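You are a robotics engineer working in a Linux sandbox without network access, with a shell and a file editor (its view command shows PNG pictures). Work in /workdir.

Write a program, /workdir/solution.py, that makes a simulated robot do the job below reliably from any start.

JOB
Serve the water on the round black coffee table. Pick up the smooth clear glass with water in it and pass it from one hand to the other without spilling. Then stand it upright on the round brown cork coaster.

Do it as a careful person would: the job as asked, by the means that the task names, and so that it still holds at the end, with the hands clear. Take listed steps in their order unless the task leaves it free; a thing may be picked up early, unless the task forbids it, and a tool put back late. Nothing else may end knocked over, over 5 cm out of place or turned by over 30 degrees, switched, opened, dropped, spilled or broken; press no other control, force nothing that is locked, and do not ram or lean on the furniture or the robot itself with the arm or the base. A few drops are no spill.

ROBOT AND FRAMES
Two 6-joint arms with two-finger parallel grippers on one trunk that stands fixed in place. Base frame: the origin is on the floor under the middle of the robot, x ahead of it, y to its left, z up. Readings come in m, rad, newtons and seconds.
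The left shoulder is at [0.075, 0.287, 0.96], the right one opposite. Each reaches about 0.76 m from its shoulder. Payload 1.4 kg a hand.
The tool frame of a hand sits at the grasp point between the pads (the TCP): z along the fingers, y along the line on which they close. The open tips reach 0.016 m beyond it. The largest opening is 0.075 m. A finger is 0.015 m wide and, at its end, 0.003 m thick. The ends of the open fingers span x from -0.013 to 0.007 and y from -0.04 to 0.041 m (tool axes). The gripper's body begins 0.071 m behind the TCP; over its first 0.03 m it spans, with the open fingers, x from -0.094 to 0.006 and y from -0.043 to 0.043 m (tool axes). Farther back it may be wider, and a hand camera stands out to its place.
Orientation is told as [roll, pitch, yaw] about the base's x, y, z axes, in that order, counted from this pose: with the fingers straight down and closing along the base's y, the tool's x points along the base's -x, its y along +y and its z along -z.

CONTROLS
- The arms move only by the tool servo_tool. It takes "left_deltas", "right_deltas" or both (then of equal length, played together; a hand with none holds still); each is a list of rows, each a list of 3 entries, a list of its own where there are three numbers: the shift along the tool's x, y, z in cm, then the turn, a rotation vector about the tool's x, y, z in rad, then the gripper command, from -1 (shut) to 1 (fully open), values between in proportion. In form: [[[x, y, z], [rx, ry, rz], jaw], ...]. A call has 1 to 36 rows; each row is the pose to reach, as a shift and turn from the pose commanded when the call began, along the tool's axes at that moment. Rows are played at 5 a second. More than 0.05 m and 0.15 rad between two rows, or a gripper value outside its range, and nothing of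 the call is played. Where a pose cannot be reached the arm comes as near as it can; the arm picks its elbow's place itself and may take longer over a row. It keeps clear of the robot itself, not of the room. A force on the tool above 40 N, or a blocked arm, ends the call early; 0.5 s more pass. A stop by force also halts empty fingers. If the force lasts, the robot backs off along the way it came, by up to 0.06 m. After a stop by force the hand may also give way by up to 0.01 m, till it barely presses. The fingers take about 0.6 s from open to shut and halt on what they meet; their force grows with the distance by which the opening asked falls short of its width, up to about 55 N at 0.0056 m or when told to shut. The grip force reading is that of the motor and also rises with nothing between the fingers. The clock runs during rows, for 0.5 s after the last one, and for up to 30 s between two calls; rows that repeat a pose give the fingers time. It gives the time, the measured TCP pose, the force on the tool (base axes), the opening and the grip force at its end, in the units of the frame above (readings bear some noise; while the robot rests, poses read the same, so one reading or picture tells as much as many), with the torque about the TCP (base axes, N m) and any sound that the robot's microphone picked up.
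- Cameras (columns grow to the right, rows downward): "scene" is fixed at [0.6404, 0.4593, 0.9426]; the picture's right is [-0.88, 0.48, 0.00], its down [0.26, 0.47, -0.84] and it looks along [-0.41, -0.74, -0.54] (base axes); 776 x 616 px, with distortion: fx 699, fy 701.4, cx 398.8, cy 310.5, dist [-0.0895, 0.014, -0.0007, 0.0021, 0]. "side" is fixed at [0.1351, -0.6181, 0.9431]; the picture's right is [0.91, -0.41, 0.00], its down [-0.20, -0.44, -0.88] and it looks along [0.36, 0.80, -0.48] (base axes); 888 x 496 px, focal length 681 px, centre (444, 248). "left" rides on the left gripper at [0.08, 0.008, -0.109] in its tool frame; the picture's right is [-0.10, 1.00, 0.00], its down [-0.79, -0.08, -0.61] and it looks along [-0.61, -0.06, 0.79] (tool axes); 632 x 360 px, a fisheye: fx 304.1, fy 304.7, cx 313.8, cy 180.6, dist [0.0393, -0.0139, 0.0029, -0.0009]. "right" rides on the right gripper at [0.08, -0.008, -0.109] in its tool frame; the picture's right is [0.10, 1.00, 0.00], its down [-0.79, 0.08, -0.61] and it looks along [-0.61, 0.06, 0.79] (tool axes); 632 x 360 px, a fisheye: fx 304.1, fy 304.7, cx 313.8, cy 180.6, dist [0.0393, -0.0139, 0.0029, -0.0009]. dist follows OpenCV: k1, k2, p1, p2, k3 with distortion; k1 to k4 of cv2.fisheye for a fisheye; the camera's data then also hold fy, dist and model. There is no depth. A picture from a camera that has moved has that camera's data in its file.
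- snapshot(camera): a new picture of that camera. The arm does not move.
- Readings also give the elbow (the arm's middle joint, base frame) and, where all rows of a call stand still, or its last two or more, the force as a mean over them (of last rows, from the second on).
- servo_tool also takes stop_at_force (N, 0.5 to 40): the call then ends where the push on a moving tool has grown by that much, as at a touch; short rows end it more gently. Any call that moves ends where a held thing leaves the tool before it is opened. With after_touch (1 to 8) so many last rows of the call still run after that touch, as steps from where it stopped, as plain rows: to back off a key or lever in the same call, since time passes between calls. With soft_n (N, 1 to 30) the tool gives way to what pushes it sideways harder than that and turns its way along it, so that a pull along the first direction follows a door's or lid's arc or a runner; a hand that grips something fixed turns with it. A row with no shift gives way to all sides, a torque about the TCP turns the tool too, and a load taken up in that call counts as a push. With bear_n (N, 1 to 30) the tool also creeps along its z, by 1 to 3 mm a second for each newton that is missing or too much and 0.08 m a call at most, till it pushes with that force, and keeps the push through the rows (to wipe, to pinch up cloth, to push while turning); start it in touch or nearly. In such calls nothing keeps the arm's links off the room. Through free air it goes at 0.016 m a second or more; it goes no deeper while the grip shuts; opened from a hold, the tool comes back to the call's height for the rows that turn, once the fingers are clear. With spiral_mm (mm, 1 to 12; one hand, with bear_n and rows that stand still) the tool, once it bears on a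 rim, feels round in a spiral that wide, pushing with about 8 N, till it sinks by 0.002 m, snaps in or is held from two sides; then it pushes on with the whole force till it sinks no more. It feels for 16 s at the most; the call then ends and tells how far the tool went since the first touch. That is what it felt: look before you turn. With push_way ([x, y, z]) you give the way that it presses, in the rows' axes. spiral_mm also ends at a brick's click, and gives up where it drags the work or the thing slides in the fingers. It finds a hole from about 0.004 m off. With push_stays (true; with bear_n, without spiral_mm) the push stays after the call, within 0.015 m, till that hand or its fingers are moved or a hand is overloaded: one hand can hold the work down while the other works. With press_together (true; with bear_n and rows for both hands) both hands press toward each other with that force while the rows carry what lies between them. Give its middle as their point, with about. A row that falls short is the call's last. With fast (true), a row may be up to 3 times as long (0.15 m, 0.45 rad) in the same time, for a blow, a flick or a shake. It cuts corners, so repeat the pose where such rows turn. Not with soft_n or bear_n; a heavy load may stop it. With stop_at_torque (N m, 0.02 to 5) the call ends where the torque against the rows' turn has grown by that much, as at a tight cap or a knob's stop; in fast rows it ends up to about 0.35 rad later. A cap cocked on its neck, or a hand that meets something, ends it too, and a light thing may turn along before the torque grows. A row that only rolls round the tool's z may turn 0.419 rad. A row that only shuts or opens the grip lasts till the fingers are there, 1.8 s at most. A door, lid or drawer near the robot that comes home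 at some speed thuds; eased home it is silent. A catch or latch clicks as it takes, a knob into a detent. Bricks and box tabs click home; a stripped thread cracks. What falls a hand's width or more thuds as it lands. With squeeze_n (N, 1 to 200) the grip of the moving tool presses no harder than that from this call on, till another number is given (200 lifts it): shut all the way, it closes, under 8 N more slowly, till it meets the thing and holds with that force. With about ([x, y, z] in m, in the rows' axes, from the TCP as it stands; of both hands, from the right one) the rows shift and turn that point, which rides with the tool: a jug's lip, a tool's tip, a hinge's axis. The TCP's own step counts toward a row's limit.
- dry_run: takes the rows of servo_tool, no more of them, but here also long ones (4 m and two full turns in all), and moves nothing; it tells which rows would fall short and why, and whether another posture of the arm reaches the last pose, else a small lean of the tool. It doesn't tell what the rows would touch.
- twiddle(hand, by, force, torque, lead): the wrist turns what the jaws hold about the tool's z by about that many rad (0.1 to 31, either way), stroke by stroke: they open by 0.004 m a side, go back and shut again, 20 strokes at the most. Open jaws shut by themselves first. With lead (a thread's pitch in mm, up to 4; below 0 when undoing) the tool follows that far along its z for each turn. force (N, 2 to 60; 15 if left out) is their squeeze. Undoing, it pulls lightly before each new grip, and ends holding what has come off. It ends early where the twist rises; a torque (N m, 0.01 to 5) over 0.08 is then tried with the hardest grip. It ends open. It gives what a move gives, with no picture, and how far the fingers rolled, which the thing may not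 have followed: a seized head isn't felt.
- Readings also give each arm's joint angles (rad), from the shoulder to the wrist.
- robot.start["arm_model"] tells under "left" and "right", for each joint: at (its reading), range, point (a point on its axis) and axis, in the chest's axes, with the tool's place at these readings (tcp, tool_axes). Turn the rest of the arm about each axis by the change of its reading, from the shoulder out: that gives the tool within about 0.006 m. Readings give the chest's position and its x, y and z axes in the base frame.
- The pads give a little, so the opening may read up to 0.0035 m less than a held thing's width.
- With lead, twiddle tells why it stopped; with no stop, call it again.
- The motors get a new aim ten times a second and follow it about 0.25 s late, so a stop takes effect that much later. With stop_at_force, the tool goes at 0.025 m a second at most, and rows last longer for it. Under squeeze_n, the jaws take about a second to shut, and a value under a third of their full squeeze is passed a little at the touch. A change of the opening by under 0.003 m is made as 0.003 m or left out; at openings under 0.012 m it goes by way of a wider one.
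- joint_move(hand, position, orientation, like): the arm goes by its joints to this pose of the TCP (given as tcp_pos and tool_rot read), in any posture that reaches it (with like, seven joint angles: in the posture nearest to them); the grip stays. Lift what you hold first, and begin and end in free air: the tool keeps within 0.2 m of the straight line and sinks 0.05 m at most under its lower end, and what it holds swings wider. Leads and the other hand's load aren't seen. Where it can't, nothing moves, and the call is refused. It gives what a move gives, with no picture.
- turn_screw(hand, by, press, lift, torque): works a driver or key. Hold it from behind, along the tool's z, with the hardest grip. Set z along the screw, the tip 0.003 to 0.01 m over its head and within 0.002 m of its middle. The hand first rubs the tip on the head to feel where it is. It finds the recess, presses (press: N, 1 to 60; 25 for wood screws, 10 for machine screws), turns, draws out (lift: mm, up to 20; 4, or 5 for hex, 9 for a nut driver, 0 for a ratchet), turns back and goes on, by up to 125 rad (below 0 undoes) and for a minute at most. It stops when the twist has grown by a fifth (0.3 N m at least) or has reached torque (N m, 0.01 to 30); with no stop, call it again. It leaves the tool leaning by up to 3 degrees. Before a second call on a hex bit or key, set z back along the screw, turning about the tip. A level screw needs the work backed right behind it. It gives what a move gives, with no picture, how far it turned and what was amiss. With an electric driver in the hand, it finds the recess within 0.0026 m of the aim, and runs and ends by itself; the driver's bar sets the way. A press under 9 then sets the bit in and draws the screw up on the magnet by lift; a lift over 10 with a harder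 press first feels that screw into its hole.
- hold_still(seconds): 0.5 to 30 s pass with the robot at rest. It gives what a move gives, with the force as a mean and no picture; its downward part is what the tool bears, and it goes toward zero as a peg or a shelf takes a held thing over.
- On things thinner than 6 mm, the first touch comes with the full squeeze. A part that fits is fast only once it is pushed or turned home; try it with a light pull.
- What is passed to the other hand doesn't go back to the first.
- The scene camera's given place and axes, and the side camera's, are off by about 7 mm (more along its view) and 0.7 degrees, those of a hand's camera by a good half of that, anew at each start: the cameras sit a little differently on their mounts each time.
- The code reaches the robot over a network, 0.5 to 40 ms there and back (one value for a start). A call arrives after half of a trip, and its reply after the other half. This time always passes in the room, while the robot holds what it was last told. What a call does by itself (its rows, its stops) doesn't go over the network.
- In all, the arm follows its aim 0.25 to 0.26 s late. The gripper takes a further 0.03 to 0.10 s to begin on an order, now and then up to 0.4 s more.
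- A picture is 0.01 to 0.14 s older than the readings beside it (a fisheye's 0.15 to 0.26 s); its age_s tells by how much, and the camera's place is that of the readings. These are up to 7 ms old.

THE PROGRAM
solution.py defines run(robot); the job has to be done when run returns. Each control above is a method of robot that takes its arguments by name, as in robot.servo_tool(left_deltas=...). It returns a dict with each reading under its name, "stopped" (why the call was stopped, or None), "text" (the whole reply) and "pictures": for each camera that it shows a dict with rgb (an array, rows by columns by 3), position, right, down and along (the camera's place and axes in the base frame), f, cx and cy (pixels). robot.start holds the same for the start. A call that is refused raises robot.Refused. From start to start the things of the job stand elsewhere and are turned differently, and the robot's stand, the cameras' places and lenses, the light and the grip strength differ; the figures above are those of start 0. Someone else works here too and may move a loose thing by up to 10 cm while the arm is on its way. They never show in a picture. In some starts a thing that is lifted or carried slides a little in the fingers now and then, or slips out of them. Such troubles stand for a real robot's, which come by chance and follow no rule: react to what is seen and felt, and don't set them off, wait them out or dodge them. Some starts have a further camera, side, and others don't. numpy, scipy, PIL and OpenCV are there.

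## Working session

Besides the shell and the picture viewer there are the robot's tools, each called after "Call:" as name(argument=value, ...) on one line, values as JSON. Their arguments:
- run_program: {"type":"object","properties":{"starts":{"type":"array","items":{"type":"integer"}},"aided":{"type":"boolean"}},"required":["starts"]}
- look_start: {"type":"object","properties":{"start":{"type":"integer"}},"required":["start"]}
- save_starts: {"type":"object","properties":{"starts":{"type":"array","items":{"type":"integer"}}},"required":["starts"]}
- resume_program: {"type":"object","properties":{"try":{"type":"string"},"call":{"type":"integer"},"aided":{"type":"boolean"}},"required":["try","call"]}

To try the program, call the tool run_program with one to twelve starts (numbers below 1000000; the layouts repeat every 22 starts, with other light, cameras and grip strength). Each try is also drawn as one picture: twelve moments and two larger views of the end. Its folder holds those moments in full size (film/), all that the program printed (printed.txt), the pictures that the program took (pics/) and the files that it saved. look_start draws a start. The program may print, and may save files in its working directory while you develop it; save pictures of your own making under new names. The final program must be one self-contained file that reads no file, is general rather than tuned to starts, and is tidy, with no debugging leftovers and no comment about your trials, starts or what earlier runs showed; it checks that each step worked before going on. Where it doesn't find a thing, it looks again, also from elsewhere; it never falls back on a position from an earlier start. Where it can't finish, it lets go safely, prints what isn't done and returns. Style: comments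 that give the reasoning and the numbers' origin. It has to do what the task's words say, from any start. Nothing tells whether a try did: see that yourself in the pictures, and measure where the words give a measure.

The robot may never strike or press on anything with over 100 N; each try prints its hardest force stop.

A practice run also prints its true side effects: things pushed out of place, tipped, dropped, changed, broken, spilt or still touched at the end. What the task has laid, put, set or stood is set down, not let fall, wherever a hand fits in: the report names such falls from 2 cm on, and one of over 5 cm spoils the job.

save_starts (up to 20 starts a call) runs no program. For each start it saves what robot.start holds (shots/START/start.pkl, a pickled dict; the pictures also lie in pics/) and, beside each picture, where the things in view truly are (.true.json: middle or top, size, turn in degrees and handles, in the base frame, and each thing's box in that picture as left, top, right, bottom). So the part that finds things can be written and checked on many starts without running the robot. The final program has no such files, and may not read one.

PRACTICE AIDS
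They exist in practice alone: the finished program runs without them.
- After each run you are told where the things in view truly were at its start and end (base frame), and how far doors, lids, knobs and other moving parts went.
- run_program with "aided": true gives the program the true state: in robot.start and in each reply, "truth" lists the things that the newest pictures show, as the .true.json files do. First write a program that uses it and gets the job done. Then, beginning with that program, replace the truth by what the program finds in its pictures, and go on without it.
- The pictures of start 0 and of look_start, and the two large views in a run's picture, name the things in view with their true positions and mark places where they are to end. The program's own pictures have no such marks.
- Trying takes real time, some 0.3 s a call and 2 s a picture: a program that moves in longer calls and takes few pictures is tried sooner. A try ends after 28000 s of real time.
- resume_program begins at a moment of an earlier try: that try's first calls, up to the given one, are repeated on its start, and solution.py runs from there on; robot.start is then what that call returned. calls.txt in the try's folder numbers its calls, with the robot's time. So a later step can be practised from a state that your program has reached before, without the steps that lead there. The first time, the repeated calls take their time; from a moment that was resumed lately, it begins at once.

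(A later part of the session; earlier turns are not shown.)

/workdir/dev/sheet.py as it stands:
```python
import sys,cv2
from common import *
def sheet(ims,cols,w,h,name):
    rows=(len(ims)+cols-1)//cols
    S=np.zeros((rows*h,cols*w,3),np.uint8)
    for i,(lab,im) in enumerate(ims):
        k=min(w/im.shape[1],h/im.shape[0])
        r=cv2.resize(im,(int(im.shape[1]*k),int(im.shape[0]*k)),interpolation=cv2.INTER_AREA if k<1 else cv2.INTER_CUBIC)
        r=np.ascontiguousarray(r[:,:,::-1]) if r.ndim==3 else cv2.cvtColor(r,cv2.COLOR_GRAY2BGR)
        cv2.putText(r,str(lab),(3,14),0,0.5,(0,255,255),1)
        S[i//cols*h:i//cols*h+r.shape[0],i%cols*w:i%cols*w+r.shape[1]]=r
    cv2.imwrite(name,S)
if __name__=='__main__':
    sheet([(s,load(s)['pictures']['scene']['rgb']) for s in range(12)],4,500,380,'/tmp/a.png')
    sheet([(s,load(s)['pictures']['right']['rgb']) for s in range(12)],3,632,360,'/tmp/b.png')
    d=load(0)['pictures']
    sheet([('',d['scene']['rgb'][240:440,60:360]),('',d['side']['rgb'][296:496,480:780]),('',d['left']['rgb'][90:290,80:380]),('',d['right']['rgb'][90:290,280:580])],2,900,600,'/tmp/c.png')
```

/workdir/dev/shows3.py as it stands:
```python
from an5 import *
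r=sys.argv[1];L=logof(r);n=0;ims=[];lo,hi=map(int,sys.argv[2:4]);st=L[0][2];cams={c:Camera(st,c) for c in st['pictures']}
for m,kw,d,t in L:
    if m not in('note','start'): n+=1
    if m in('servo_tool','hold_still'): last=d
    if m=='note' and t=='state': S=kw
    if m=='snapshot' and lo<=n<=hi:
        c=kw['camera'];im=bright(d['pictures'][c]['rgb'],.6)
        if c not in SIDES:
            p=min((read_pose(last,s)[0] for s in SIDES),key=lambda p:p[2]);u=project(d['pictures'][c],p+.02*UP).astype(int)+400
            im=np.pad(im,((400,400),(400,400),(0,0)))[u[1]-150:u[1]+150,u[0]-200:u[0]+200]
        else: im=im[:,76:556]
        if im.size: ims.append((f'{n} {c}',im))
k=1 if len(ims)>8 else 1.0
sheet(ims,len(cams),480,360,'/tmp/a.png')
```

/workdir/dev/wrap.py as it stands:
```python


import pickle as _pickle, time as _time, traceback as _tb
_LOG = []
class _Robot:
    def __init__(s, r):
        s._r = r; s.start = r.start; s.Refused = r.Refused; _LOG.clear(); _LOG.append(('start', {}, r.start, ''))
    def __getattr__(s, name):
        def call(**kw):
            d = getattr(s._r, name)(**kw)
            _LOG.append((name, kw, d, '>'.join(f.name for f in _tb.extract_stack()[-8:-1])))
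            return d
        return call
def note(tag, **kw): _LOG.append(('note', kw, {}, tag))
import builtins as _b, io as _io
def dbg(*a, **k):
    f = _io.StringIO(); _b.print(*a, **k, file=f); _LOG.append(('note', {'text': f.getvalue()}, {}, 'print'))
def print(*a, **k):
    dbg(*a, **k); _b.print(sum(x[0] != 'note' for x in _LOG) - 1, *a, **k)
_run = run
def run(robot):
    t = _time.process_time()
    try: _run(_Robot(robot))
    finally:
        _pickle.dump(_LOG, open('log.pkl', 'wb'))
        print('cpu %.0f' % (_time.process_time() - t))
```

View /workdir/runs/014_start203/film.png

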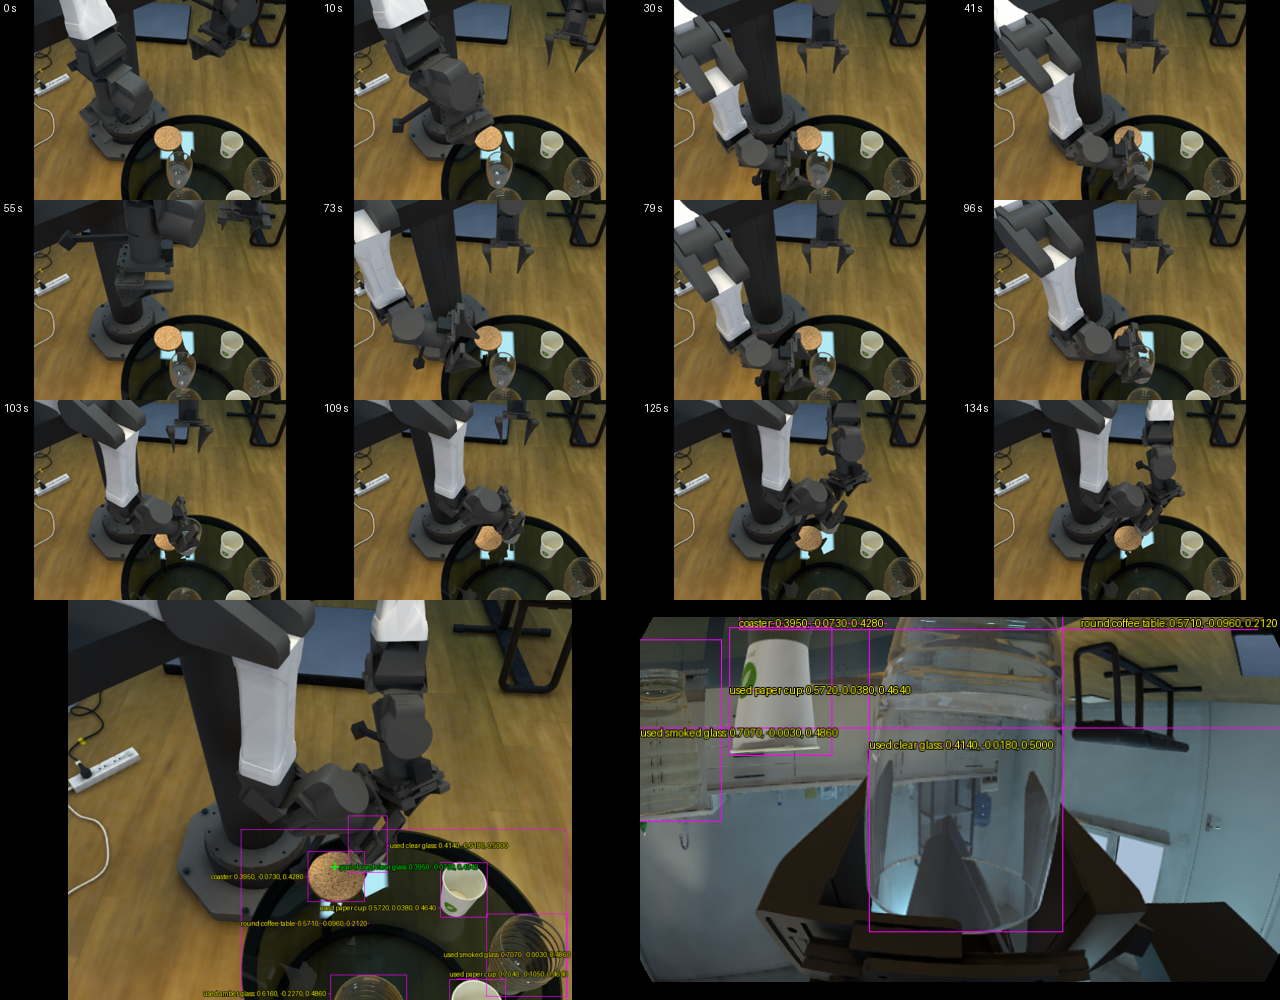

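```bash
cd /workdir/dev; python an5.py 014_start203 35 41 | cut -c1-150; python an5.py 014_start203 76 118 | grep -v 'coaster\|look' | cut -c1-170; python shows3.py 014_start205 78 92; cp /tmp/a.png /tmp/b.png; python shows3.py 014_start203 100 116
```

```text
 35  37.4         pick_up>settle |r [  46   -2  -17] ln 69.5 rl  0.6 w 75.1 e [  -3    1   -2] t 0 gap 0 
 36  40.5  pick_up>close_on>move |r [   8    1  -21] ln 70.2 rl -0.1 w 75.1 e [   1   -2    2] t 0 gap 0 
 37  42.1 ck_up>close_on>set_jaw |r [   8    0  -21] ln 70.3 rl -0.0 w 71.7 e [   2   -2    2] t 0 gap 0 
 38  43.6   pick_up>shift_weight |r [   7   -0  -22] ln 70.5 rl -0.1 w 71.7 e [   3   -2    3] t 0 gap 0 
 39  45.4  <module>>pick_up>move |r [   5    4  -74] ln 72.4 rl -1.8 w 11.2 e [  10   -7   15] t 0 gap 0 stopped in row 7 (right hand): the held thing
      ## Setback: stopped in row 7 (right hand): the held thing left the tool; the commanded pose is now the measured one.
 40  49.5 e>>let_go>release>move |r [   8    2 -119] ln 71.9 rl -1.2 w  0.0 e [  -3    3   -5] t 0 gap 0 
 41  51.0 e>>let_go>release>move t 0 gap 0 
 76  86.9         pick_up>settle |r [  45   -3  -18] ln 69.6 rl  0.1 w 75.1 e [  -1    2   -1] t 0 gap 0 
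 77  90.0  pick_up>close_on>move |r [   9   -3  -20] ln 70.0 rl -0.3 w 75.1 e [   1    1    1] t 0 gap 0 
 78  91.5 ck_up>close_on>set_jaw |r [   9   -3  -20] ln 69.9 rl -0.1 w 72.4 e [   1    2    1] t 0 gap 0 
 79  93.0   pick_up>shift_weight |r [   8   -2  -21] ln 70.2 rl -0.2 w 72.4 e [   2    0    2] t 0 gap 0 
 80  95.0  <module>>pick_up>move |r [   3   -1  -24] ln 69.6 rl  0.4 w 71.4 e [  -1    3   -3] t 3 gap 32 
 81  95.9         pick_up>settle |r [   4    1  -24] ln 70.1 rl -0.4 w 71.4 e [   1   -0    2] t 3 gap 37 
 82  96.8         pick_up>settle |r [   5    1  -22] ln 70.1 rl -0.1 w 71.4 e [   0   -2    1] t 4 gap 38 
      ## watch right [5.8 0.3 4.7] [-0.4  3.3 -0. ] 0.41 gap 37
      ## pass -0.03 [0.423 0.006 0.425] 75.0 25.0
 88 103.1   pass_over>carry>move |r [  -3   -5  -24] ln 66.8 rl -0.6 w 71.4 e [  -0   -1   -0] t 0 gap 40 
      ## watch right [7.7 1.5 1.7] [0.1 3.3 0. ] 0.44 gap 43
 94 107.8   pass_over>carry>move |r [  -5   -6  -23] ln 66.9 rl  0.2 w 71.1 e [   1   -1    2] t 0 gap 40 
      ## watch right [9.8 2.1 1.5] [0.9 3.3 0. ] 0.37 gap 42
100 112.4   pass_over>carry>move |r [ -10   -7  -24] ln 66.9 rl  0.9 w 70.7 e [   0   -1    1] t 4 gap 38 
      ## watch right [18.9  3.8  4.4] [0.8 7.9 0.1] 0.37 gap 38
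106 115.5       pass_over>settle |r [ -11   -7  -24] ln 67.0 rl  0.4 w 70.7 e [   1   -2    1] t 4 gap 38 
107 116.4       pass_over>settle |r [ -10   -7  -23] ln 66.8 rl  0.5 w 70.7 e [  -0   -1   -0] t 4 gap 37 
108 119.7 module>>pass_over>move |r [ -10   -7  -24] ln 66.8 rl  0.5 w 70.7 e [  -0   -1   -0] t 4 gap 36 
109 121.8 module>>pass_over>move |r [ -12   -7  -24] ln 66.2 rl  0.8 w 70.7 e [  -2    1   -2] |l [   1  -29 -105] ln 25.6 rl -0.2 w 34.0 e [   2    1    6] t 4 gap 34 
110 122.8       pass_over>settle |r [ -11   -7  -24] ln 65.8 rl  1.2 w 70.7 e [  -4    3   -5] |l [   1  -31 -101] ln 24.8 rl  0.2 w 34.0 e [   1    1    0] t 3 gap 32 
111 123.7       pass_over>settle |r [ -12   -7  -24] ln 65.7 rl  1.2 w 70.7 e [  -4    3   -5] |l [  -0  -32 -102] ln 25.6 rl -0.0 w 34.0 e [   2    1    0] t 3 gap 31 
      ## watch right [21.5  4.4  4.8] [1.4 9.3 0.1] 0.26 gap 30
117 127.4 module>>pass_over>move |r [ -12   -7  -24] ln 64.9 rl  2.1 w 70.7 e [  -8    7  -11] |l [  -1  -33 -101] ln 25.4 rl  0.2 w 34.0 e [   1    4    0] t 3 gap 26 
118 131.3 ass_over>close_on>move |r [ -13   -4  -24] ln 62.8 rl  3.8 w 70.7 e [ -18    8  -20] |l [  -8  -40  -61] ln 26.3 rl  0.7 w 34.0 e [   7    5   15] t 4 gap 16 
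      ## Setback: an arm did not get where it was sent.
```

View /tmp/a.png

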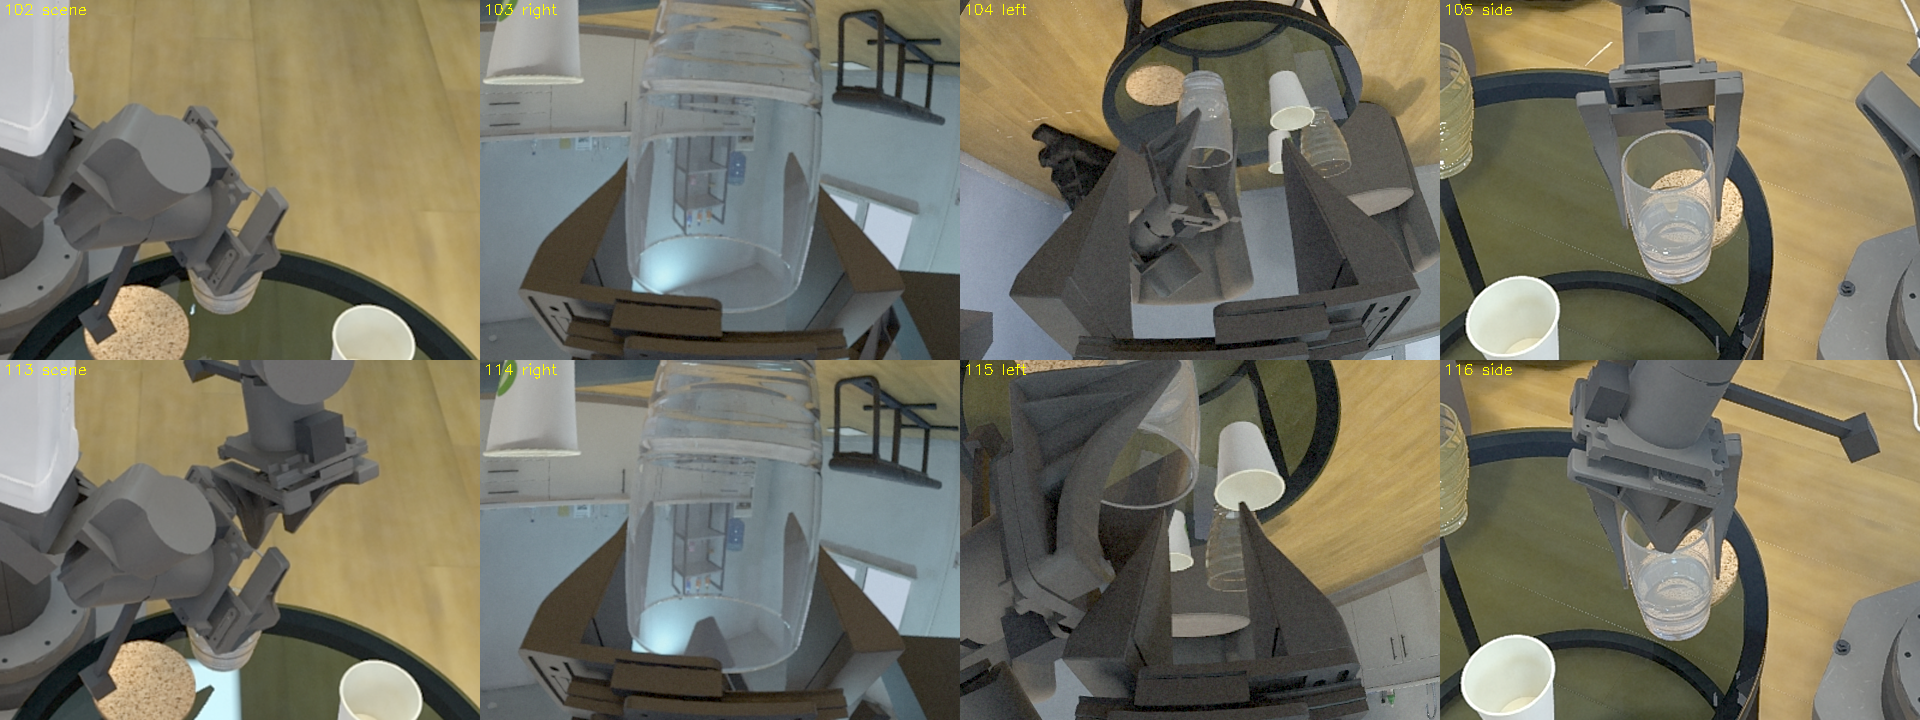

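```bash
cd /workdir; ls dev; cat dev/build.sh; wc -l dev/p*.py
```

```text
an1.py
an2.py
an3.py
an4.py
an5.py
an6.py
build.sh
common.py
e1.py
e2.py
e3.py
e4.py
e5.py
e6.py
e7.py
e8.py
edit.py
ehead.py
explib.py
fit_err.py
fit_finger.py
kin.py
lib.py
lib_old.py
looks.py
p1_base.py
p2_rims.py
p3_fit.py
p4_hand.py
p5_job.py
pr.py
sfm.py
sheet.py
shows.py
shows2.py
shows3.py
t_cal.py
t_cube.py
t_fit.py
t_fit2.py
t_lat.py
t_plan.py
t_rim.py
wrap.py
#!/bin/sh
cd /workdir/dev
cat p1_base.py p2_rims.py p3_fit.py p4_hand.py p5_job.py > lib.py
if [ "$1" = final ]; then grep -v '#DEV' lib.py > ../solution.py; else cat lib.py wrap.py > ../solution.py; fi
echo "def note(*a,**k): pass" >> lib.py
python -m py_compile ../solution.py
  336 dev/p1_base.py
   41 dev/p2_rims.py
   68 dev/p3_fit.py
  178 dev/p4_hand.py
  288 dev/p5_job.py
    6 dev/pr.py
  917 total
```

```bash
cd /workdir/dev; cat p1_base.py p2_rims.py
```

```text
"""Serve a glass of water: pick it up, pass it to the other hand, stand it on the coaster."""

import itertools
from dataclasses import dataclass, replace

import cv2
import numpy as np
from scipy.spatial.transform import Rotation

TABLE_TOP, TABLE_RADIUS = 0.425, 0.2525
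COASTER_TOP, COASTER_RADIUS = 0.431, 0.05
GLASS_HEIGHT, RIM_RADIUS = 0.118, 0.0347
SIDES = ("left", "right")
UP = np.array([0.0, 0.0, 1.0])
FINGERS_DOWN = np.diag([-1.0, 1.0, -1.0])
JOINTS = [0, 1, 3, 4, 5, 6]
MAX_OPENING = 0.075


def unit(vectors):
    return vectors / (np.linalg.norm(vectors, axis=-1, keepdims=True) + 1e-12)


def turn(rotvec):
    return Rotation.from_rotvec(rotvec).as_matrix()


def rotvec(matrix):
    return Rotation.from_matrix(matrix).as_rotvec()


def level(heading):
    return np.stack([np.cos(heading), np.sin(heading), 0.0 * heading], -1)


def bearing(vector):
    return np.arctan2(vector[1], vector[0])


def at_height(point, z):
    return np.array([point[0], point[1], z])


def tool_axes(heading, lean):
    return turn(np.multiply.outer(heading, UP)) @ turn(np.multiply.outer(lean, [0, -1, 0])) @ FINGERS_DOWN


def read_pose(reading, side):
    axes = Rotation.from_euler("xyz", reading[f"{side}_tool_rot"]).as_matrix() @ FINGERS_DOWN
    return np.array(reading[f"{side}_tcp_pos"]), axes


def read_joints(reading, side):
    return np.array(reading[f"{side}_joint angles"])[JOINTS]


class Linkage:
    def __init__(self, start, side, offsets):
        model = start["arm_model"][side]
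        chest = np.array(start["chest position"])
        self.offsets = offsets
        self.home = np.array(model["at"])[JOINTS]
        self.axes = unit(np.array(model["axis"])[JOINTS])
        self.points = np.array(model["point"])[JOINTS] + chest
        self.tcp = np.array(model["tcp"]) + chest
        self.tool = read_pose(start, side)[1]
        self.ends = np.array(model["range"])[JOINTS].T + [[0.02], [-0.02]]
        self.low, self.high = self.ends + [[0.02, 0.02, 0.25, 0.06, 0.2, 0.02], [-0.02, -0.02, -0.02, -0.02, -0.2, -0.02]]

    def chain(self, angles):
        """TCP, tool axes, and each joint's axis and place, for one or many sets of joint angles."""
        rotation, shift, axes, points = np.eye(3) + 0 * angles[..., :1, None], 0.0, [], []
        for axis, point, angle in zip(self.axes, self.points, np.moveaxis(angles - self.home, -1, 0)):
            axes.append(rotation @ axis)
            points.append(rotation @ point + shift)
            rotation = rotation @ turn(angle[..., None] * axis)
            shift = points[-1] - rotation @ point
        return rotation @ self.tcp + shift, rotation @ self.tool, np.array(axes), np.array(points)

    def forward(self, joints):
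        """True TCP, tool axes and Jacobian (shift of the TCP, then turn) at these readings."""
        tcp, tool, axes, points = self.chain(joints + self.offsets)
        return tcp, tool, np.moveaxis(np.concatenate([np.cross(axes, tcp - points), axes], -1), 0, -1)

    def inverse(self, tcp, tool, near):
        """Readings that come nearest to these true poses, and their room (rad) to the joints' ends (< 0: out of reach)."""
        joints = np.broadcast_to(near, np.shape(tcp)[:-1] + (6,))
        weight = np.repeat([1.0, 0.1], 3)[:, None]
        for _ in range(25):
            here, here_tool, jacobian = self.forward(joints)
            error = weight * np.concatenate([tcp - here, rotvec(tool @ here_tool.mT)], -1)[..., None]
            if np.abs(error).max() < 1e-5:
                break
            jacobian = weight * jacobian
            for _ in range(2):
                step = np.linalg.solve(jacobian.mT @ jacobian + 1e-4 * np.eye(6), jacobian.mT @ error)[..., 0]
                free = np.where(step < 0, joints > self.low, joints < self.high)
                jacobian = jacobian * free[..., None, :]
            step /= np.maximum(1.0, np.abs(step).max(-1, keepdims=True) / 0.4)
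            joints = np.clip(joints + step, self.low, self.high)
        room = np.minimum(joints - self.low, self.high - joints).min(-1)
        return joints, room - 10 * np.linalg.norm(error, axis=(-1, -2))


def given_pose(data):
    axes = np.array([data["right"], data["down"], data["along"]]).T
    return np.array(data["position"], float), Rotation.from_matrix(axes).as_matrix()


class Camera:
    """Where a camera truly is. `error` holds shift and turn on the mount, then the joints' offsets."""

    def __init__(self, start, name):
        self.name = name
        self.position, self.axes = given_pose(start["pictures"][name])
        self.error = np.zeros(12 if name in SIDES else 6)
        self.linkage = Linkage(start, name, self.error[6:]) if name in SIDES else None
        if self.linkage:
            tcp, tool = read_pose(start, name)
            self.position, self.axes = tool.T @ (self.position - tcp), tool.T @ self.axes
            self.spread = np.repeat([0.004, 0.006, 0.04], [3, 3, 6])
        else:
            self.spread = np.repeat([0.008, 0.012], 3)

    def mount(self):
        return self.position + self.error[:3], turn(self.error[3:6]) @ self.axes


class View:
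    def __init__(self, camera, data, reading):
        self.camera, self.data = camera, data
        self.rgb = data["rgb"].astype(np.float32)
        self.play = np.zeros(6)
        if camera.linkage:
            self.joints = read_joints(reading, camera.name)
            self.opening = reading[f"{camera.name}_gripper_width"]
        self.update()

    def update(self):
        """Work out the pose, and how it shifts and turns with each of the camera's errors."""
        self.position, self.axes = self.camera.mount()
        self.jacobian = np.eye(6)
        if self.camera.linkage:
            self.tcp, self.tool, arm = self.camera.linkage.forward(self.joints + self.play)
            self.position, self.axes = self.tcp + self.tool @ self.position, self.tool @ self.axes
            self.tcp_jacobian = arm[:3].copy()
            arm[:3] += np.cross(arm[3:].T, self.position - self.tcp).T
            self.jacobian = np.c_[np.kron(np.eye(2), self.tool), arm]

    def project(self, points):
        data = self.data
        x, y, z = np.moveaxis((points - self.position) @ self.axes, -1, 0)
        k = data.get("dist", np.zeros(5))
        if data.get("model") == "fisheye":
            across = np.hypot(x, y) + 1e-12
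            angle = np.minimum(np.arctan2(across, z), 1.6)
            scale = angle * np.polyval([*k[::-1], 1.0], angle ** 2) / across
            x, y = x * scale, y * scale
        else:
            z = np.maximum(z, 0.7 * np.hypot(x, y) + 1e-6)
            x, y = x / z, y / z
            r2 = x * x + y * y
            scale = np.polyval([k[4], k[1], k[0], 1.0], r2)
            x, y = (x * scale + 2 * k[2] * x * y + k[3] * (r2 + 2 * x * x),
                    y * scale + 2 * k[3] * x * y + k[2] * (r2 + 2 * y * y))
        return np.stack([data["f"] * x + data["cx"], data.get("fy", data["f"]) * y + data["cy"]], -1)

    def inside(self, pixels):
        return ((pixels > 1) & (pixels < np.array(self.rgb.shape[1::-1]) - 2)).all(-1)


def sample(image, pixels):
    pixels = pixels.astype(np.float32)
    return cv2.remap(image, pixels[..., 0], pixels[..., 1], cv2.INTER_LINEAR, borderMode=cv2.BORDER_REPLICATE)


def pixel_normals(view, points, along, outward):
    pixels = view.project(points)
    tangent = unit(view.project(points + 1e-4 * along) - pixels)
    normals = tangent[..., ::-1] * [1, -1]
    sign = np.sign(np.sum((view.project(points + 1e-4 * outward) - pixels) * normals, -1, keepdims=True))
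    return pixels, normals * sign


def spokes(count):
    angles = np.linspace(0, 2 * np.pi, count, endpoint=False)
    return np.c_[np.cos(angles), np.sin(angles), np.zeros(count)]


FINGER_EDGES = np.array([
    [(6.2, 20.9, -45.0), (5.7, 7.7, -12.3), (0, 1, 0)],
    [(5.7, 7.7, -12.3), (5.3, 3.0, 15.8), (0, 1, 0)],
    [(-7.6, 0.4, 16.2), (-39.6, 1.5, -22.8), (0, -1, 0)]]) / 1000


def finger_outline(opening):
    share = np.linspace(0.1, 0.9, 10)[:, None, None]
    first, last, outward = np.moveaxis(FINGER_EDGES, 1, 0)
    one = np.array(np.broadcast_arrays(first + share * (last - first) + [0, opening / 2, 0],
                                       unit(last - first), unit(outward))).reshape(3, -1, 3)
    return np.concatenate([one, one * [1, -1, 1]], axis=1)


def finger_edges(views):
    view = views[0]
    image = cv2.GaussianBlur(np.log(np.mean([v.rgb[..., 0] for v in views], 0) + 8), (0, 0), 0.7)
    local, along, outward = finger_outline(view.opening)
    points = view.tcp + local @ view.tool.T
    normals = pixel_normals(view, points, along @ view.tool.T, outward @ view.tool.T)[1]
    shifts = np.array(list(itertools.product(np.arange(-0.015, 0.0151, 0.001), repeat=3))) - view.camera.error[:3]
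    pixels = view.project(points - (shifts @ view.tool.T)[:, None])
    step = sample(image, pixels + 1.5 * normals) - sample(image, pixels - 1.5 * normals)
    pixels = pixels[np.tanh(step / 0.3).mean(1).argmax()]
    offsets = np.arange(-3, 3.01, 0.1)
    line = pixels[:, None] + offsets[:, None] * normals[:, None]
    image = np.exp(image)
    step = sample(image, line + normals[:, None]) - sample(image, line - normals[:, None])
    good = step.max(1) > 8
    return local[good], (pixels + offsets[step.argmax(1), None] * normals)[good], normals[good]


def disc_edges(view, centre, radius, bright, reach):
    out = spokes(40 if bright else 120)
    points = centre + radius * out
    facing = np.sum((view.position - points) * out, 1) > 0
    if bright:
        points[facing, 2] -= 0.003
    pixels, normals = pixel_normals(view, points, np.cross(UP, out), -out if bright else out)
    offsets = np.arange(-reach - 4, reach + 4.01, 0.2)
    line = pixels[:, None] + offsets[:, None] * normals[:, None]
    colour = sample(view.rgb, line)
    red = colour[..., 0]
    dark, light = red[:, :-40], colour[:, 40:]
    fits = ((dark < 0.5 * light[..., 0]) & (light[..., 0] > 1.25 * light[..., 2]) & (light[..., 0] > 60)
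            & view.inside(line[:, :-40]) & view.inside(line[:, 40:]))
    step = (red[:, 25:-15] - red[:, 15:-25]) * fits
    offsets = offsets[20:-20]
    best = (step * (1 - 0.5 * (offsets / reach) ** 2 * (reach > 4))).argmax(1)
    good = (step.max(1) > 20) & (bright | ~facing)
    return points[good] - centre, (pixels + offsets[best, None] * normals)[good], normals[good]


def edge_rows(view, points, seen, normals):
    """How far (px) the seen edges lie from the points, and how the points' picture moves with them."""
    pixels = view.project(points)
    slope = np.sum((view.project(points + 1e-5 * np.eye(3)[:, None]) - pixels) * normals, -1).T / 1e-5
    return np.sum((seen - pixels) * normals, 1), slope, np.c_[-slope, np.cross(slope, points - view.position)]


def calibrate(views, discs, reaches):
    cameras = list({view.camera.name: view.camera for view in views}.values())
    unknowns = [c.error for c in cameras] + [v.play for v in views] + [centre for centre, _, _ in discs]
    ends = np.cumsum([len(u) for u in unknowns])
    columns = {id(u): slice(end - len(u), end) for u, end in zip(unknowns, ends)}
    fingers = []
    for camera in cameras:
        if camera.linkage:
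            own = [v for v in views if v.camera is camera]
            fingers.append((own[0], *finger_edges(own)))

    for reach in reaches:
        edges = [(view, centre, *disc_edges(view, centre, radius, bright, reach))
                 for view in views for centre, radius, bright in discs]
        for tolerance in (reach, reach / 2, reach / 4):
            rows, sides = [], []

            def add(miss, weight, *parts):
                row = np.zeros((len(miss), ends[-1]))
                for unknown, slope in parts:
                    row[:, columns[id(unknown)]] = slope
                rows.append((row.T * weight).T)
                sides.append(miss * weight)

            for view, centre, offsets, seen, normals in edges:
                miss, slope, twist = edge_rows(view, centre + offsets, seen, normals)
                parts = [(centre, slope), (view.camera.error, twist @ view.jacobian)]
                if view.camera.linkage:
                    parts.append((view.play, twist @ view.jacobian[:, 6:]))
                add(miss, 1 / max(1.0, tolerance) / (1 + (miss / tolerance) ** 2), *parts)
            for view, local, seen, normals in fingers:
                miss, _, twist = edge_rows(view, view.tcp + local @ view.tool.T, seen, normals)
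                add(miss, 1 / (1 + (miss / tolerance) ** 2),
                    (view.camera.error, twist @ view.jacobian * np.repeat([1, 0], 6)))
                add(-view.tcp_jacobian @ view.camera.error[6:], 1 / 0.005,
                    (view.camera.error, np.c_[np.zeros((3, 6)), view.tcp_jacobian]))
            for camera in cameras:
                add(-camera.error, 1 / camera.spread, (camera.error, np.eye(len(camera.error))))
            for view in views:
                add(-view.play, 1 / 0.002, (view.play, np.eye(6)))
            for centre, _, _ in discs:
                add(np.zeros(1), 1e6, (centre, UP))
            step = np.linalg.lstsq(np.concatenate(rows), np.concatenate(sides), rcond=None)[0]
            for unknown in unknowns:
                unknown += step[columns[id(unknown)]]
            for view in views:
                view.update()
    return np.reshape([np.sum(np.abs(edge_rows(view, centre + offsets, seen, normals)[0]) < 1.2)
                       for view, centre, offsets, seen, normals in edges], (len(views), -1))


def plane_grid(centre, half, cell):
    steps = np.arange(-half, half + cell / 2, cell)
    return centre + np.stack([*np.meshgrid(steps, steps), np.zeros((len(steps),) * 2)], -1)


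def ring_kernels(radius, width):
    steps = np.arange(-int(radius + 3 * width), int(radius + 3 * width) + 1)
    x, y = np.meshgrid(steps, steps)
    ring = np.exp(-0.5 * ((np.hypot(x, y) - radius) / width) ** 2)
    return (ring / ring.sum()).astype(np.float32), np.arctan2(y, x).astype(np.float32)


def disc_votes(view, grid, radius, blur):
    cell = grid[0, 1, 0] - grid[0, 0, 0]
    pixels = view.project(grid)
    warmth = np.clip(cv2.GaussianBlur(view.rgb[..., 0] - view.rgb[..., 2], (0, 0), 1.0), 15, 55) / 40
    image = cv2.GaussianBlur(sample(warmth, pixels), (0, 0), blur / cell)
    down, right = np.gradient(image) * view.inside(pixels) * np.float32(2.5 * blur / cell)
    ring, angle = ring_kernels(radius / cell, 0.7)
    return -cv2.filter2D(right, -1, ring * np.cos(angle), borderType=cv2.BORDER_CONSTANT) - cv2.filter2D(down, -1, ring * np.sin(angle), borderType=cv2.BORDER_CONSTANT)


def peak(grid, votes):
    index = np.unravel_index(votes.argmax(), votes.shape)
    return grid[index].copy(), votes[index]


def find_table(views):
    grid = plane_grid(np.array([0.55, 0.0, TABLE_TOP]), 0.7, 0.008)
    return peak(grid, -np.mean([disc_votes(view, grid, TABLE_RADIUS, 0.016) for view in views], 0))


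def find_coaster(views, table, blur):
    grid = plane_grid(at_height(table, COASTER_TOP), TABLE_RADIUS + 0.02, 0.003)
    votes = np.mean([disc_votes(view, grid, COASTER_RADIUS, blur) for view in views], 0)
    return peak(grid, votes * (np.linalg.norm(grid - table, axis=-1) < TABLE_RADIUS - 0.02))


def rim_votes(view, grid, radius):
    """For each cell of a level grid: how much of a thin ring of this radius shows round it, and how much is in view."""
    cell = grid[0, 1, 0] - grid[0, 0, 0]
    pixels = view.project(grid)
    image = cv2.GaussianBlur(np.log(view.rgb[..., 1] + view.rgb[..., 2] + 20), (0, 0), 0.7)
    image = cv2.GaussianBlur(sample(image, pixels), (0, 0), 0.7)
    down, right = np.gradient(image)
    (dd, dr), rr = np.gradient(down), np.gradient(right, axis=1)
    across, diagonal = dd - rr, -2 * dr
    seen = view.inside(pixels).astype(np.float32)
    weight = seen * (dd + rr < 0) / (np.hypot(across, diagonal) + 0.015)
    ring, angle = ring_kernels(radius / cell, 0.6)
    def spread(image, kernel):
        return cv2.filter2D(image, -1, kernel, borderType=cv2.BORDER_CONSTANT)
    return spread(across * weight, ring * np.cos(2 * angle)) + spread(diagonal * weight, ring * np.sin(2 * angle)), spread(seen, ring)


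def find_rims(views, centre, half, radius, count):
    grid = plane_grid(centre, half, 0.0015)
    votes, seen = np.sum([rim_votes(view, grid, radius) for view in views], 0)
    votes /= np.maximum(seen, 0.6 * len(views))
    found = []
    for _ in range(count):
        found.append(peak(grid, votes))
        votes[np.linalg.norm(grid - found[-1][0], axis=-1) < 0.05] = 0
    return found


VESSELS = [(0.1185, RIM_RADIUS, 0.16), (0.1245, RIM_RADIUS, 0.16), (0.122, 0.0445, 0.14), (0.078, 0.0315, 0.25)]


def find_vessels(views, table):
    rims = [(kind, top, votes) for kind in VESSELS for top, votes in find_rims(views, table + kind[0] * UP, TABLE_RADIUS + 0.02, kind[1], 3)
            if votes > kind[2] and span(top, table) < TABLE_RADIUS]
    vessels = []
    for rim in sorted(rims, key=lambda rim: -rim[2]):
        if all(span(rim[1], top) > 0.06 for _, top, _ in vessels):
            vessels.append(rim)
    return vessels
```

```bash
cd /workdir/dev; cat p3_fit.py p4_hand.py
```

```text
PROFILE = np.array([(0, 0.0362), (0.012, 0.037), (0.03, 0.037), (0.068, 0.0345), (0.1, 0.0315), (0.116, 0.029)])


def edge_field(view):
    """Per pixel, the direction across the local edge as a doubled angle; faint and strong edges count nearly alike."""
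    image = cv2.GaussianBlur(np.log(view.rgb + 20), (0, 0), 1.0)
    down, right = np.gradient(image, axis=(0, 1))
    field = np.dstack([(right ** 2 - down ** 2).sum(-1), (2 * right * down).sum(-1)])
    field /= np.linalg.norm(field, axis=-1, keepdims=True) + 0.001
    lines = np.abs(image - np.log(cv2.medianBlur(view.data["rgb"], 13) + np.float32(20))).sum(-1)
    down, right = np.gradient(cv2.GaussianBlur(lines, (0, 0), 1.3))
    (dd, dr), rr = np.gradient(down), np.gradient(right, axis=1)
    ridges = np.dstack([dd - rr, -2 * dr]) * (dd + rr < 0)[..., None]
    return field, ridges / (np.linalg.norm(ridges, axis=-1, keepdims=True) + 0.006)


def agreement(view, field, lines):
    pixels = view.project(lines)
    x, y = np.moveaxis(unit(np.diff(pixels, axis=1)), -1, 0)
    middles = (pixels[:, 1:] + pixels[:, :-1]) / 2
    found = sample(field, middles)
    return ((found[..., 0] * (y * y - x * x) - found[..., 1] * 2 * x * y) * view.inside(middles)).mean(1)


def glass_lines(eye, rim, axis):
    rim, axis = rim[:, None], axis[:, None]
    height = np.sum((eye - rim) * axis, -1, keepdims=True)
    toward = eye - rim - height * axis
    distance = np.linalg.norm(toward, axis=-1, keepdims=True)
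    toward = toward / distance
    across = np.cross(axis, toward)
    def at(depth, radius, angle):
        return rim - depth * axis + radius * (np.cos(angle) * toward + np.sin(angle) * across)
    depth = np.linspace(0.002, 0.112, 15)[:, None]
    radius = np.interp(depth, *PROFILE.T)
    taper = -np.gradient(radius, depth[:, 0], axis=0)
    angle = np.arccos(np.clip((radius + taper * (height + depth)) / distance, -1, 1))
    walls = at(depth, radius, angle), at(depth, radius, -angle)
    return at(0, RIM_RADIUS, np.linspace(-np.pi, np.pi, 41)[:, None]), *walls, at(*PROFILE[-1], np.linspace(-1.1, 1.1, 9)[:, None])


def fit_glass(views, rim, axis, low, high, tilt):
    rng = np.random.default_rng(0)
    low, high = np.r_[rim + low, axis[:2] - tilt], np.r_[rim + high, axis[:2] + tilt]
    fields = [edge_field(view) for view in views]
    def poses(x): return x[..., :3], unit(np.insert(x[..., 3:], 2, 1.0, axis=-1))
    def score(x):
        total = 0
        for view, (edges, ridges) in zip(views, blurred):
            ring, one, other, foot = glass_lines(view.position, *poses(x))
            total += .5 * agreement(view, ridges, ring) + .2 * agreement(view, edges, one) + .2 * agreement(view, edges, other) + .1 * agreement(view, edges, foot)
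        return total / len(views)
    x = rng.uniform(low, high, (3000, 5))
    for blur, count in ((3.5, 200), (2.0, 100), (0.8, 50)):
        blurred = [[cv2.GaussianBlur(f, (0, 0), blur) for f in pair] for pair in fields]
        scores = score(x)
        best = np.argsort(-scores)[:count]
        x, scores = x[best], scores[best]
        for _ in range(15):
            a, b = x[rng.integers(count, size=(2, count))]
            leaders = x[np.argsort(-scores)[rng.integers(count // 5, size=count)]]
            tried = np.clip(x + rng.uniform(0.2, 0.9, (count, 1)) * (leaders - x + a - b), low, high)
            new = score(tried)
            x[new > scores] = tried[new > scores]
            scores = np.maximum(new, scores)
    return *poses(x[scores.argmax()]), scores.max()


@dataclass(frozen=True)
class Stance:
    """How a hand stands to the upright glass: x along the hand's heading, z up, from the middle of the foot."""
    offset: np.ndarray
    tool: np.ndarray
    way_out: tuple = ()
    jaw: float = 1.0
    widths: tuple = ()

    def pose(self, foot, heading, shift=0.0):
        spin = turn(np.multiply.outer(heading, UP))
        return foot + spin @ (self.offset + shift), spin @ self.tool


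def side_grip(lean):
    return Stance(np.array([-0.005, 0.0, GRIP_HEIGHT]), tool_axes(0.0, np.radians(lean)),
                  ((-0.045, 0.0, 0.0), (-0.08, 0.0, 0.12)), 1.0, (0.062, 0.0745))


def rim_pinch(side, lean):
    return Stance(np.array([0.0003 * (lean - 32), 0.032 * MIRROR[side], GLASS_HEIGHT - PINCH_DEPTH]), tool_axes(0.0, np.radians(lean)),
                  ((0.0, 0.0, 0.06), (-0.02, 0.0, 0.1)), -0.1, (0.0012, 0.016))


def lookout(distance, lean):
    return Stance(np.array([-distance, 0.0, 0.27]), tool_axes(0.0, np.radians(lean)))


GRIP_HEIGHT, PINCH_DEPTH = 0.078, 0.022
MIRROR = {"left": 1, "right": -1}
SIDE_GRIPS = [side_grip(lean) for lean in (70, 64)]
LOOKOUTS = [lookout(0.22, 30), lookout(0.16, 20), lookout(0.28, 40)]
FRICTION = np.array([2.8, 10, 4, 3.5, 5, 4.5]) / 1000
SAG = np.repeat([0.038, 0.3], 3)
HAND_BALLS = np.array([(-3, 40, 8, 12), (-15, 45, -25, 22), (-15, 38, -60, 24), (-70, 38, -60, 24),
                       (-44, 0, -100, 50), (-44, 0, -170, 55), (40, 0, -122, 12), (86, 8, -117, 18)]) / 1000
HAND_BALLS = np.r_[HAND_BALLS, HAND_BALLS * [1, -1, 1, 1]]


class Hand:
    def __init__(self, camera, start):
        self.side, self.linkage = camera.name, camera.linkage
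        self.shoulder = self.linkage.points[0]
        self.joints = self.aim = self.command = read_joints(start, self.side)
        self.lead = self.trim = np.zeros(6)
        self.jaw, self.load = 1.0, 0.0
        self.grip = self.hold = None
        self.pinches = [rim_pinch(self.side, lean) for lean in (25, 33, 42)]

    def pose(self):
        return self.linkage.forward(self.joints)[:2]

    def glass(self):
        """Foot and axis of the held glass, and the hand's heading."""
        tcp, tool = self.pose()
        frame = tool @ self.hold.tool.T
        return tcp - frame @ self.hold.offset, frame[:, 2], bearing(frame[:, 0])

    def saw_glass(self, foot, axis):
        tcp, tool = self.pose()
        ahead = unit(np.cross(tool[:, 1], axis))
        frame = np.array([ahead, np.cross(axis, ahead), axis])
        self.hold = replace(self.hold, offset=frame @ (tcp - foot), tool=frame @ tool)

    def rows(self, path, load):
        commands = []
        for joints, share in zip(path, np.linspace(self.load, load, len(path) + 1)[1:]):
            self.lead = np.clip(self.lead + 10 * (joints - self.aim), -FRICTION, FRICTION)
            self.aim = joints
            commands.append(np.clip(joints + self.lead + self.trim + share * self.sag(), *self.linkage.ends))
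        origin, axes = self.linkage.chain(self.command)[:2]
        tcps, tools = self.linkage.chain(np.array(commands))[:2]
        self.command, self.load = commands[-1], load
        return [[shift.tolist(), spin.tolist(), self.jaw]
                for shift, spin in zip(100 * (tcps - origin) @ axes, rotvec(axes.T @ tools))]

    def sag(self):
        if not self.hold:
            return 0.0
        _, tool, jacobian = self.linkage.forward(self.aim)
        weight_at = tool @ self.hold.tool.T @ (0.042 * UP - self.hold.offset)
        return SAG * (np.r_[UP, np.cross(weight_at, UP)] @ jacobian)

    def correct(self):
        miss = self.aim - self.joints
        miss *= np.abs(miss) > 0.0015
        self.trim = np.clip(self.trim + miss, -0.04, 0.04)
        self.lead = np.clip(self.lead + 10 * miss, -FRICTION, FRICTION)

    def ease(self, tcp, tool, obstacles):
        joints, room = self.linkage.inverse(tcp, tool, self.linkage.home)
        wrist = self.linkage.chain(joints)[3][3]
        off_beam = np.hypot(np.maximum(wrist[:, 0] - 0.1, 0), np.maximum(np.abs(wrist[:, 2] - 0.87) - 0.06, 0)) - 0.09
        balls = tcp[:, None] + HAND_BALLS[:, :3] @ tool.mT
        return np.minimum(np.min([room / 0.12, off_beam / 0.04, clearance(balls, HAND_BALLS[:, 3], obstacles) / 0.03], 0), 1)


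def clearance(centres, radii, obstacles):
    """Least gap between each set of balls and the obstacles (upright cylinders: middle of the top, radius)."""
    return np.min([np.maximum(span(centres, top) - radius, centres[..., 2] - top[2]) - radii
                   for top, radius in obstacles], (0, 2))


def span(one, other):
    return np.linalg.norm((one - other)[..., :2], axis=-1)


def wrapped(angle):
    return (angle + np.pi) % (2 * np.pi) - np.pi


class Setback(Exception):
    """A step did not work out; the glass is put down, looked for and taken anew."""


class Body:
    def __init__(self, robot):
        self.robot, self.reading = robot, robot.start
        self.cameras = {name: Camera(robot.start, name) for name in robot.start["pictures"]}
        self.hands = [Hand(self.cameras[side], robot.start) for side in SIDES]

    def other(self, hand):
        return self.hands[hand is self.hands[0]]

    def read(self, reading):
        self.reading = reading
        for hand in self.hands:
            hand.joints = read_joints(reading, hand.side)
        note('state', **{h.side: dict(cmd=h.command, aim=h.aim, err=self.cameras[h.side].error.copy(), load=h.load, trim=h.trim, hold=h.hold and (h.hold.offset, h.hold.tool)) for h in self.hands})  #DEV

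    def holds(self, hand):
        low, high = hand.hold.widths
        return low < self.reading[f"{hand.side}_gripper_width"] < high

    def play(self, paths, loads=None):
        rows = {f"{hand.side}_deltas": hand.rows(path, loads[hand] if loads else hand.load) for hand, path in paths.items()}
        self.read(self.robot.servo_tool(**rows))
        stopped = self.reading["stopped"]
        if stopped or "out of reach" in self.reading["text"] or any(np.abs(hand.aim - hand.joints).max() > 0.12 for hand in paths):
            for hand in paths:
                hand.aim, hand.trim = hand.joints, np.zeros(6)
                hand.command = hand.joints + (0.0 if stopped else hand.load * hand.sag())
            raise Setback(stopped or "an arm did not get where it was sent")

    def move(self, goals, speed):
        lines = {}
        for hand, (tcp, tool) in goals.items():
            here, here_tool, _ = hand.linkage.forward(hand.aim)
            lines[hand] = here, here_tool, tcp - here, rotvec(tool @ here_tool.T)
        length = max(max(np.linalg.norm(shift), np.linalg.norm(spin) / 5) for _, _, shift, spin in lines.values())
        count = min(35, 2 + int(1.5 * 5 * length / speed))
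        share = np.minimum(1, np.arange(1, count + 2) / count)[:, None]
        share = share * share * (3 - 2 * share)
        self.play({hand: hand.linkage.inverse(here + share * shift, turn(share * spin) @ tool, hand.aim)[0]
                   for hand, (here, tool, shift, spin) in lines.items()})

    def stay(self, hands, rows, loads=None):
        self.play({hand: [hand.aim] * rows for hand in hands}, loads)

    def settle(self, hand):
        for _ in range(2):
            hand.correct()
            self.stay([hand], 2)

    def set_jaw(self, hand, jaw):
        hand.jaw = jaw
        self.stay([hand], 4)

    def shift_weight(self, loads):
        self.stay(loads, 5, loads)

    def look(self, names=None):
        self.read(self.robot.hold_still(seconds=0.5))
        note('look', errs={c: self.cameras[c].error.copy() for c in self.cameras})  #DEV
        return [View(self.cameras[name], self.robot.snapshot(camera=name)["pictures"][name], self.reading)
                for name in names or self.cameras]
```

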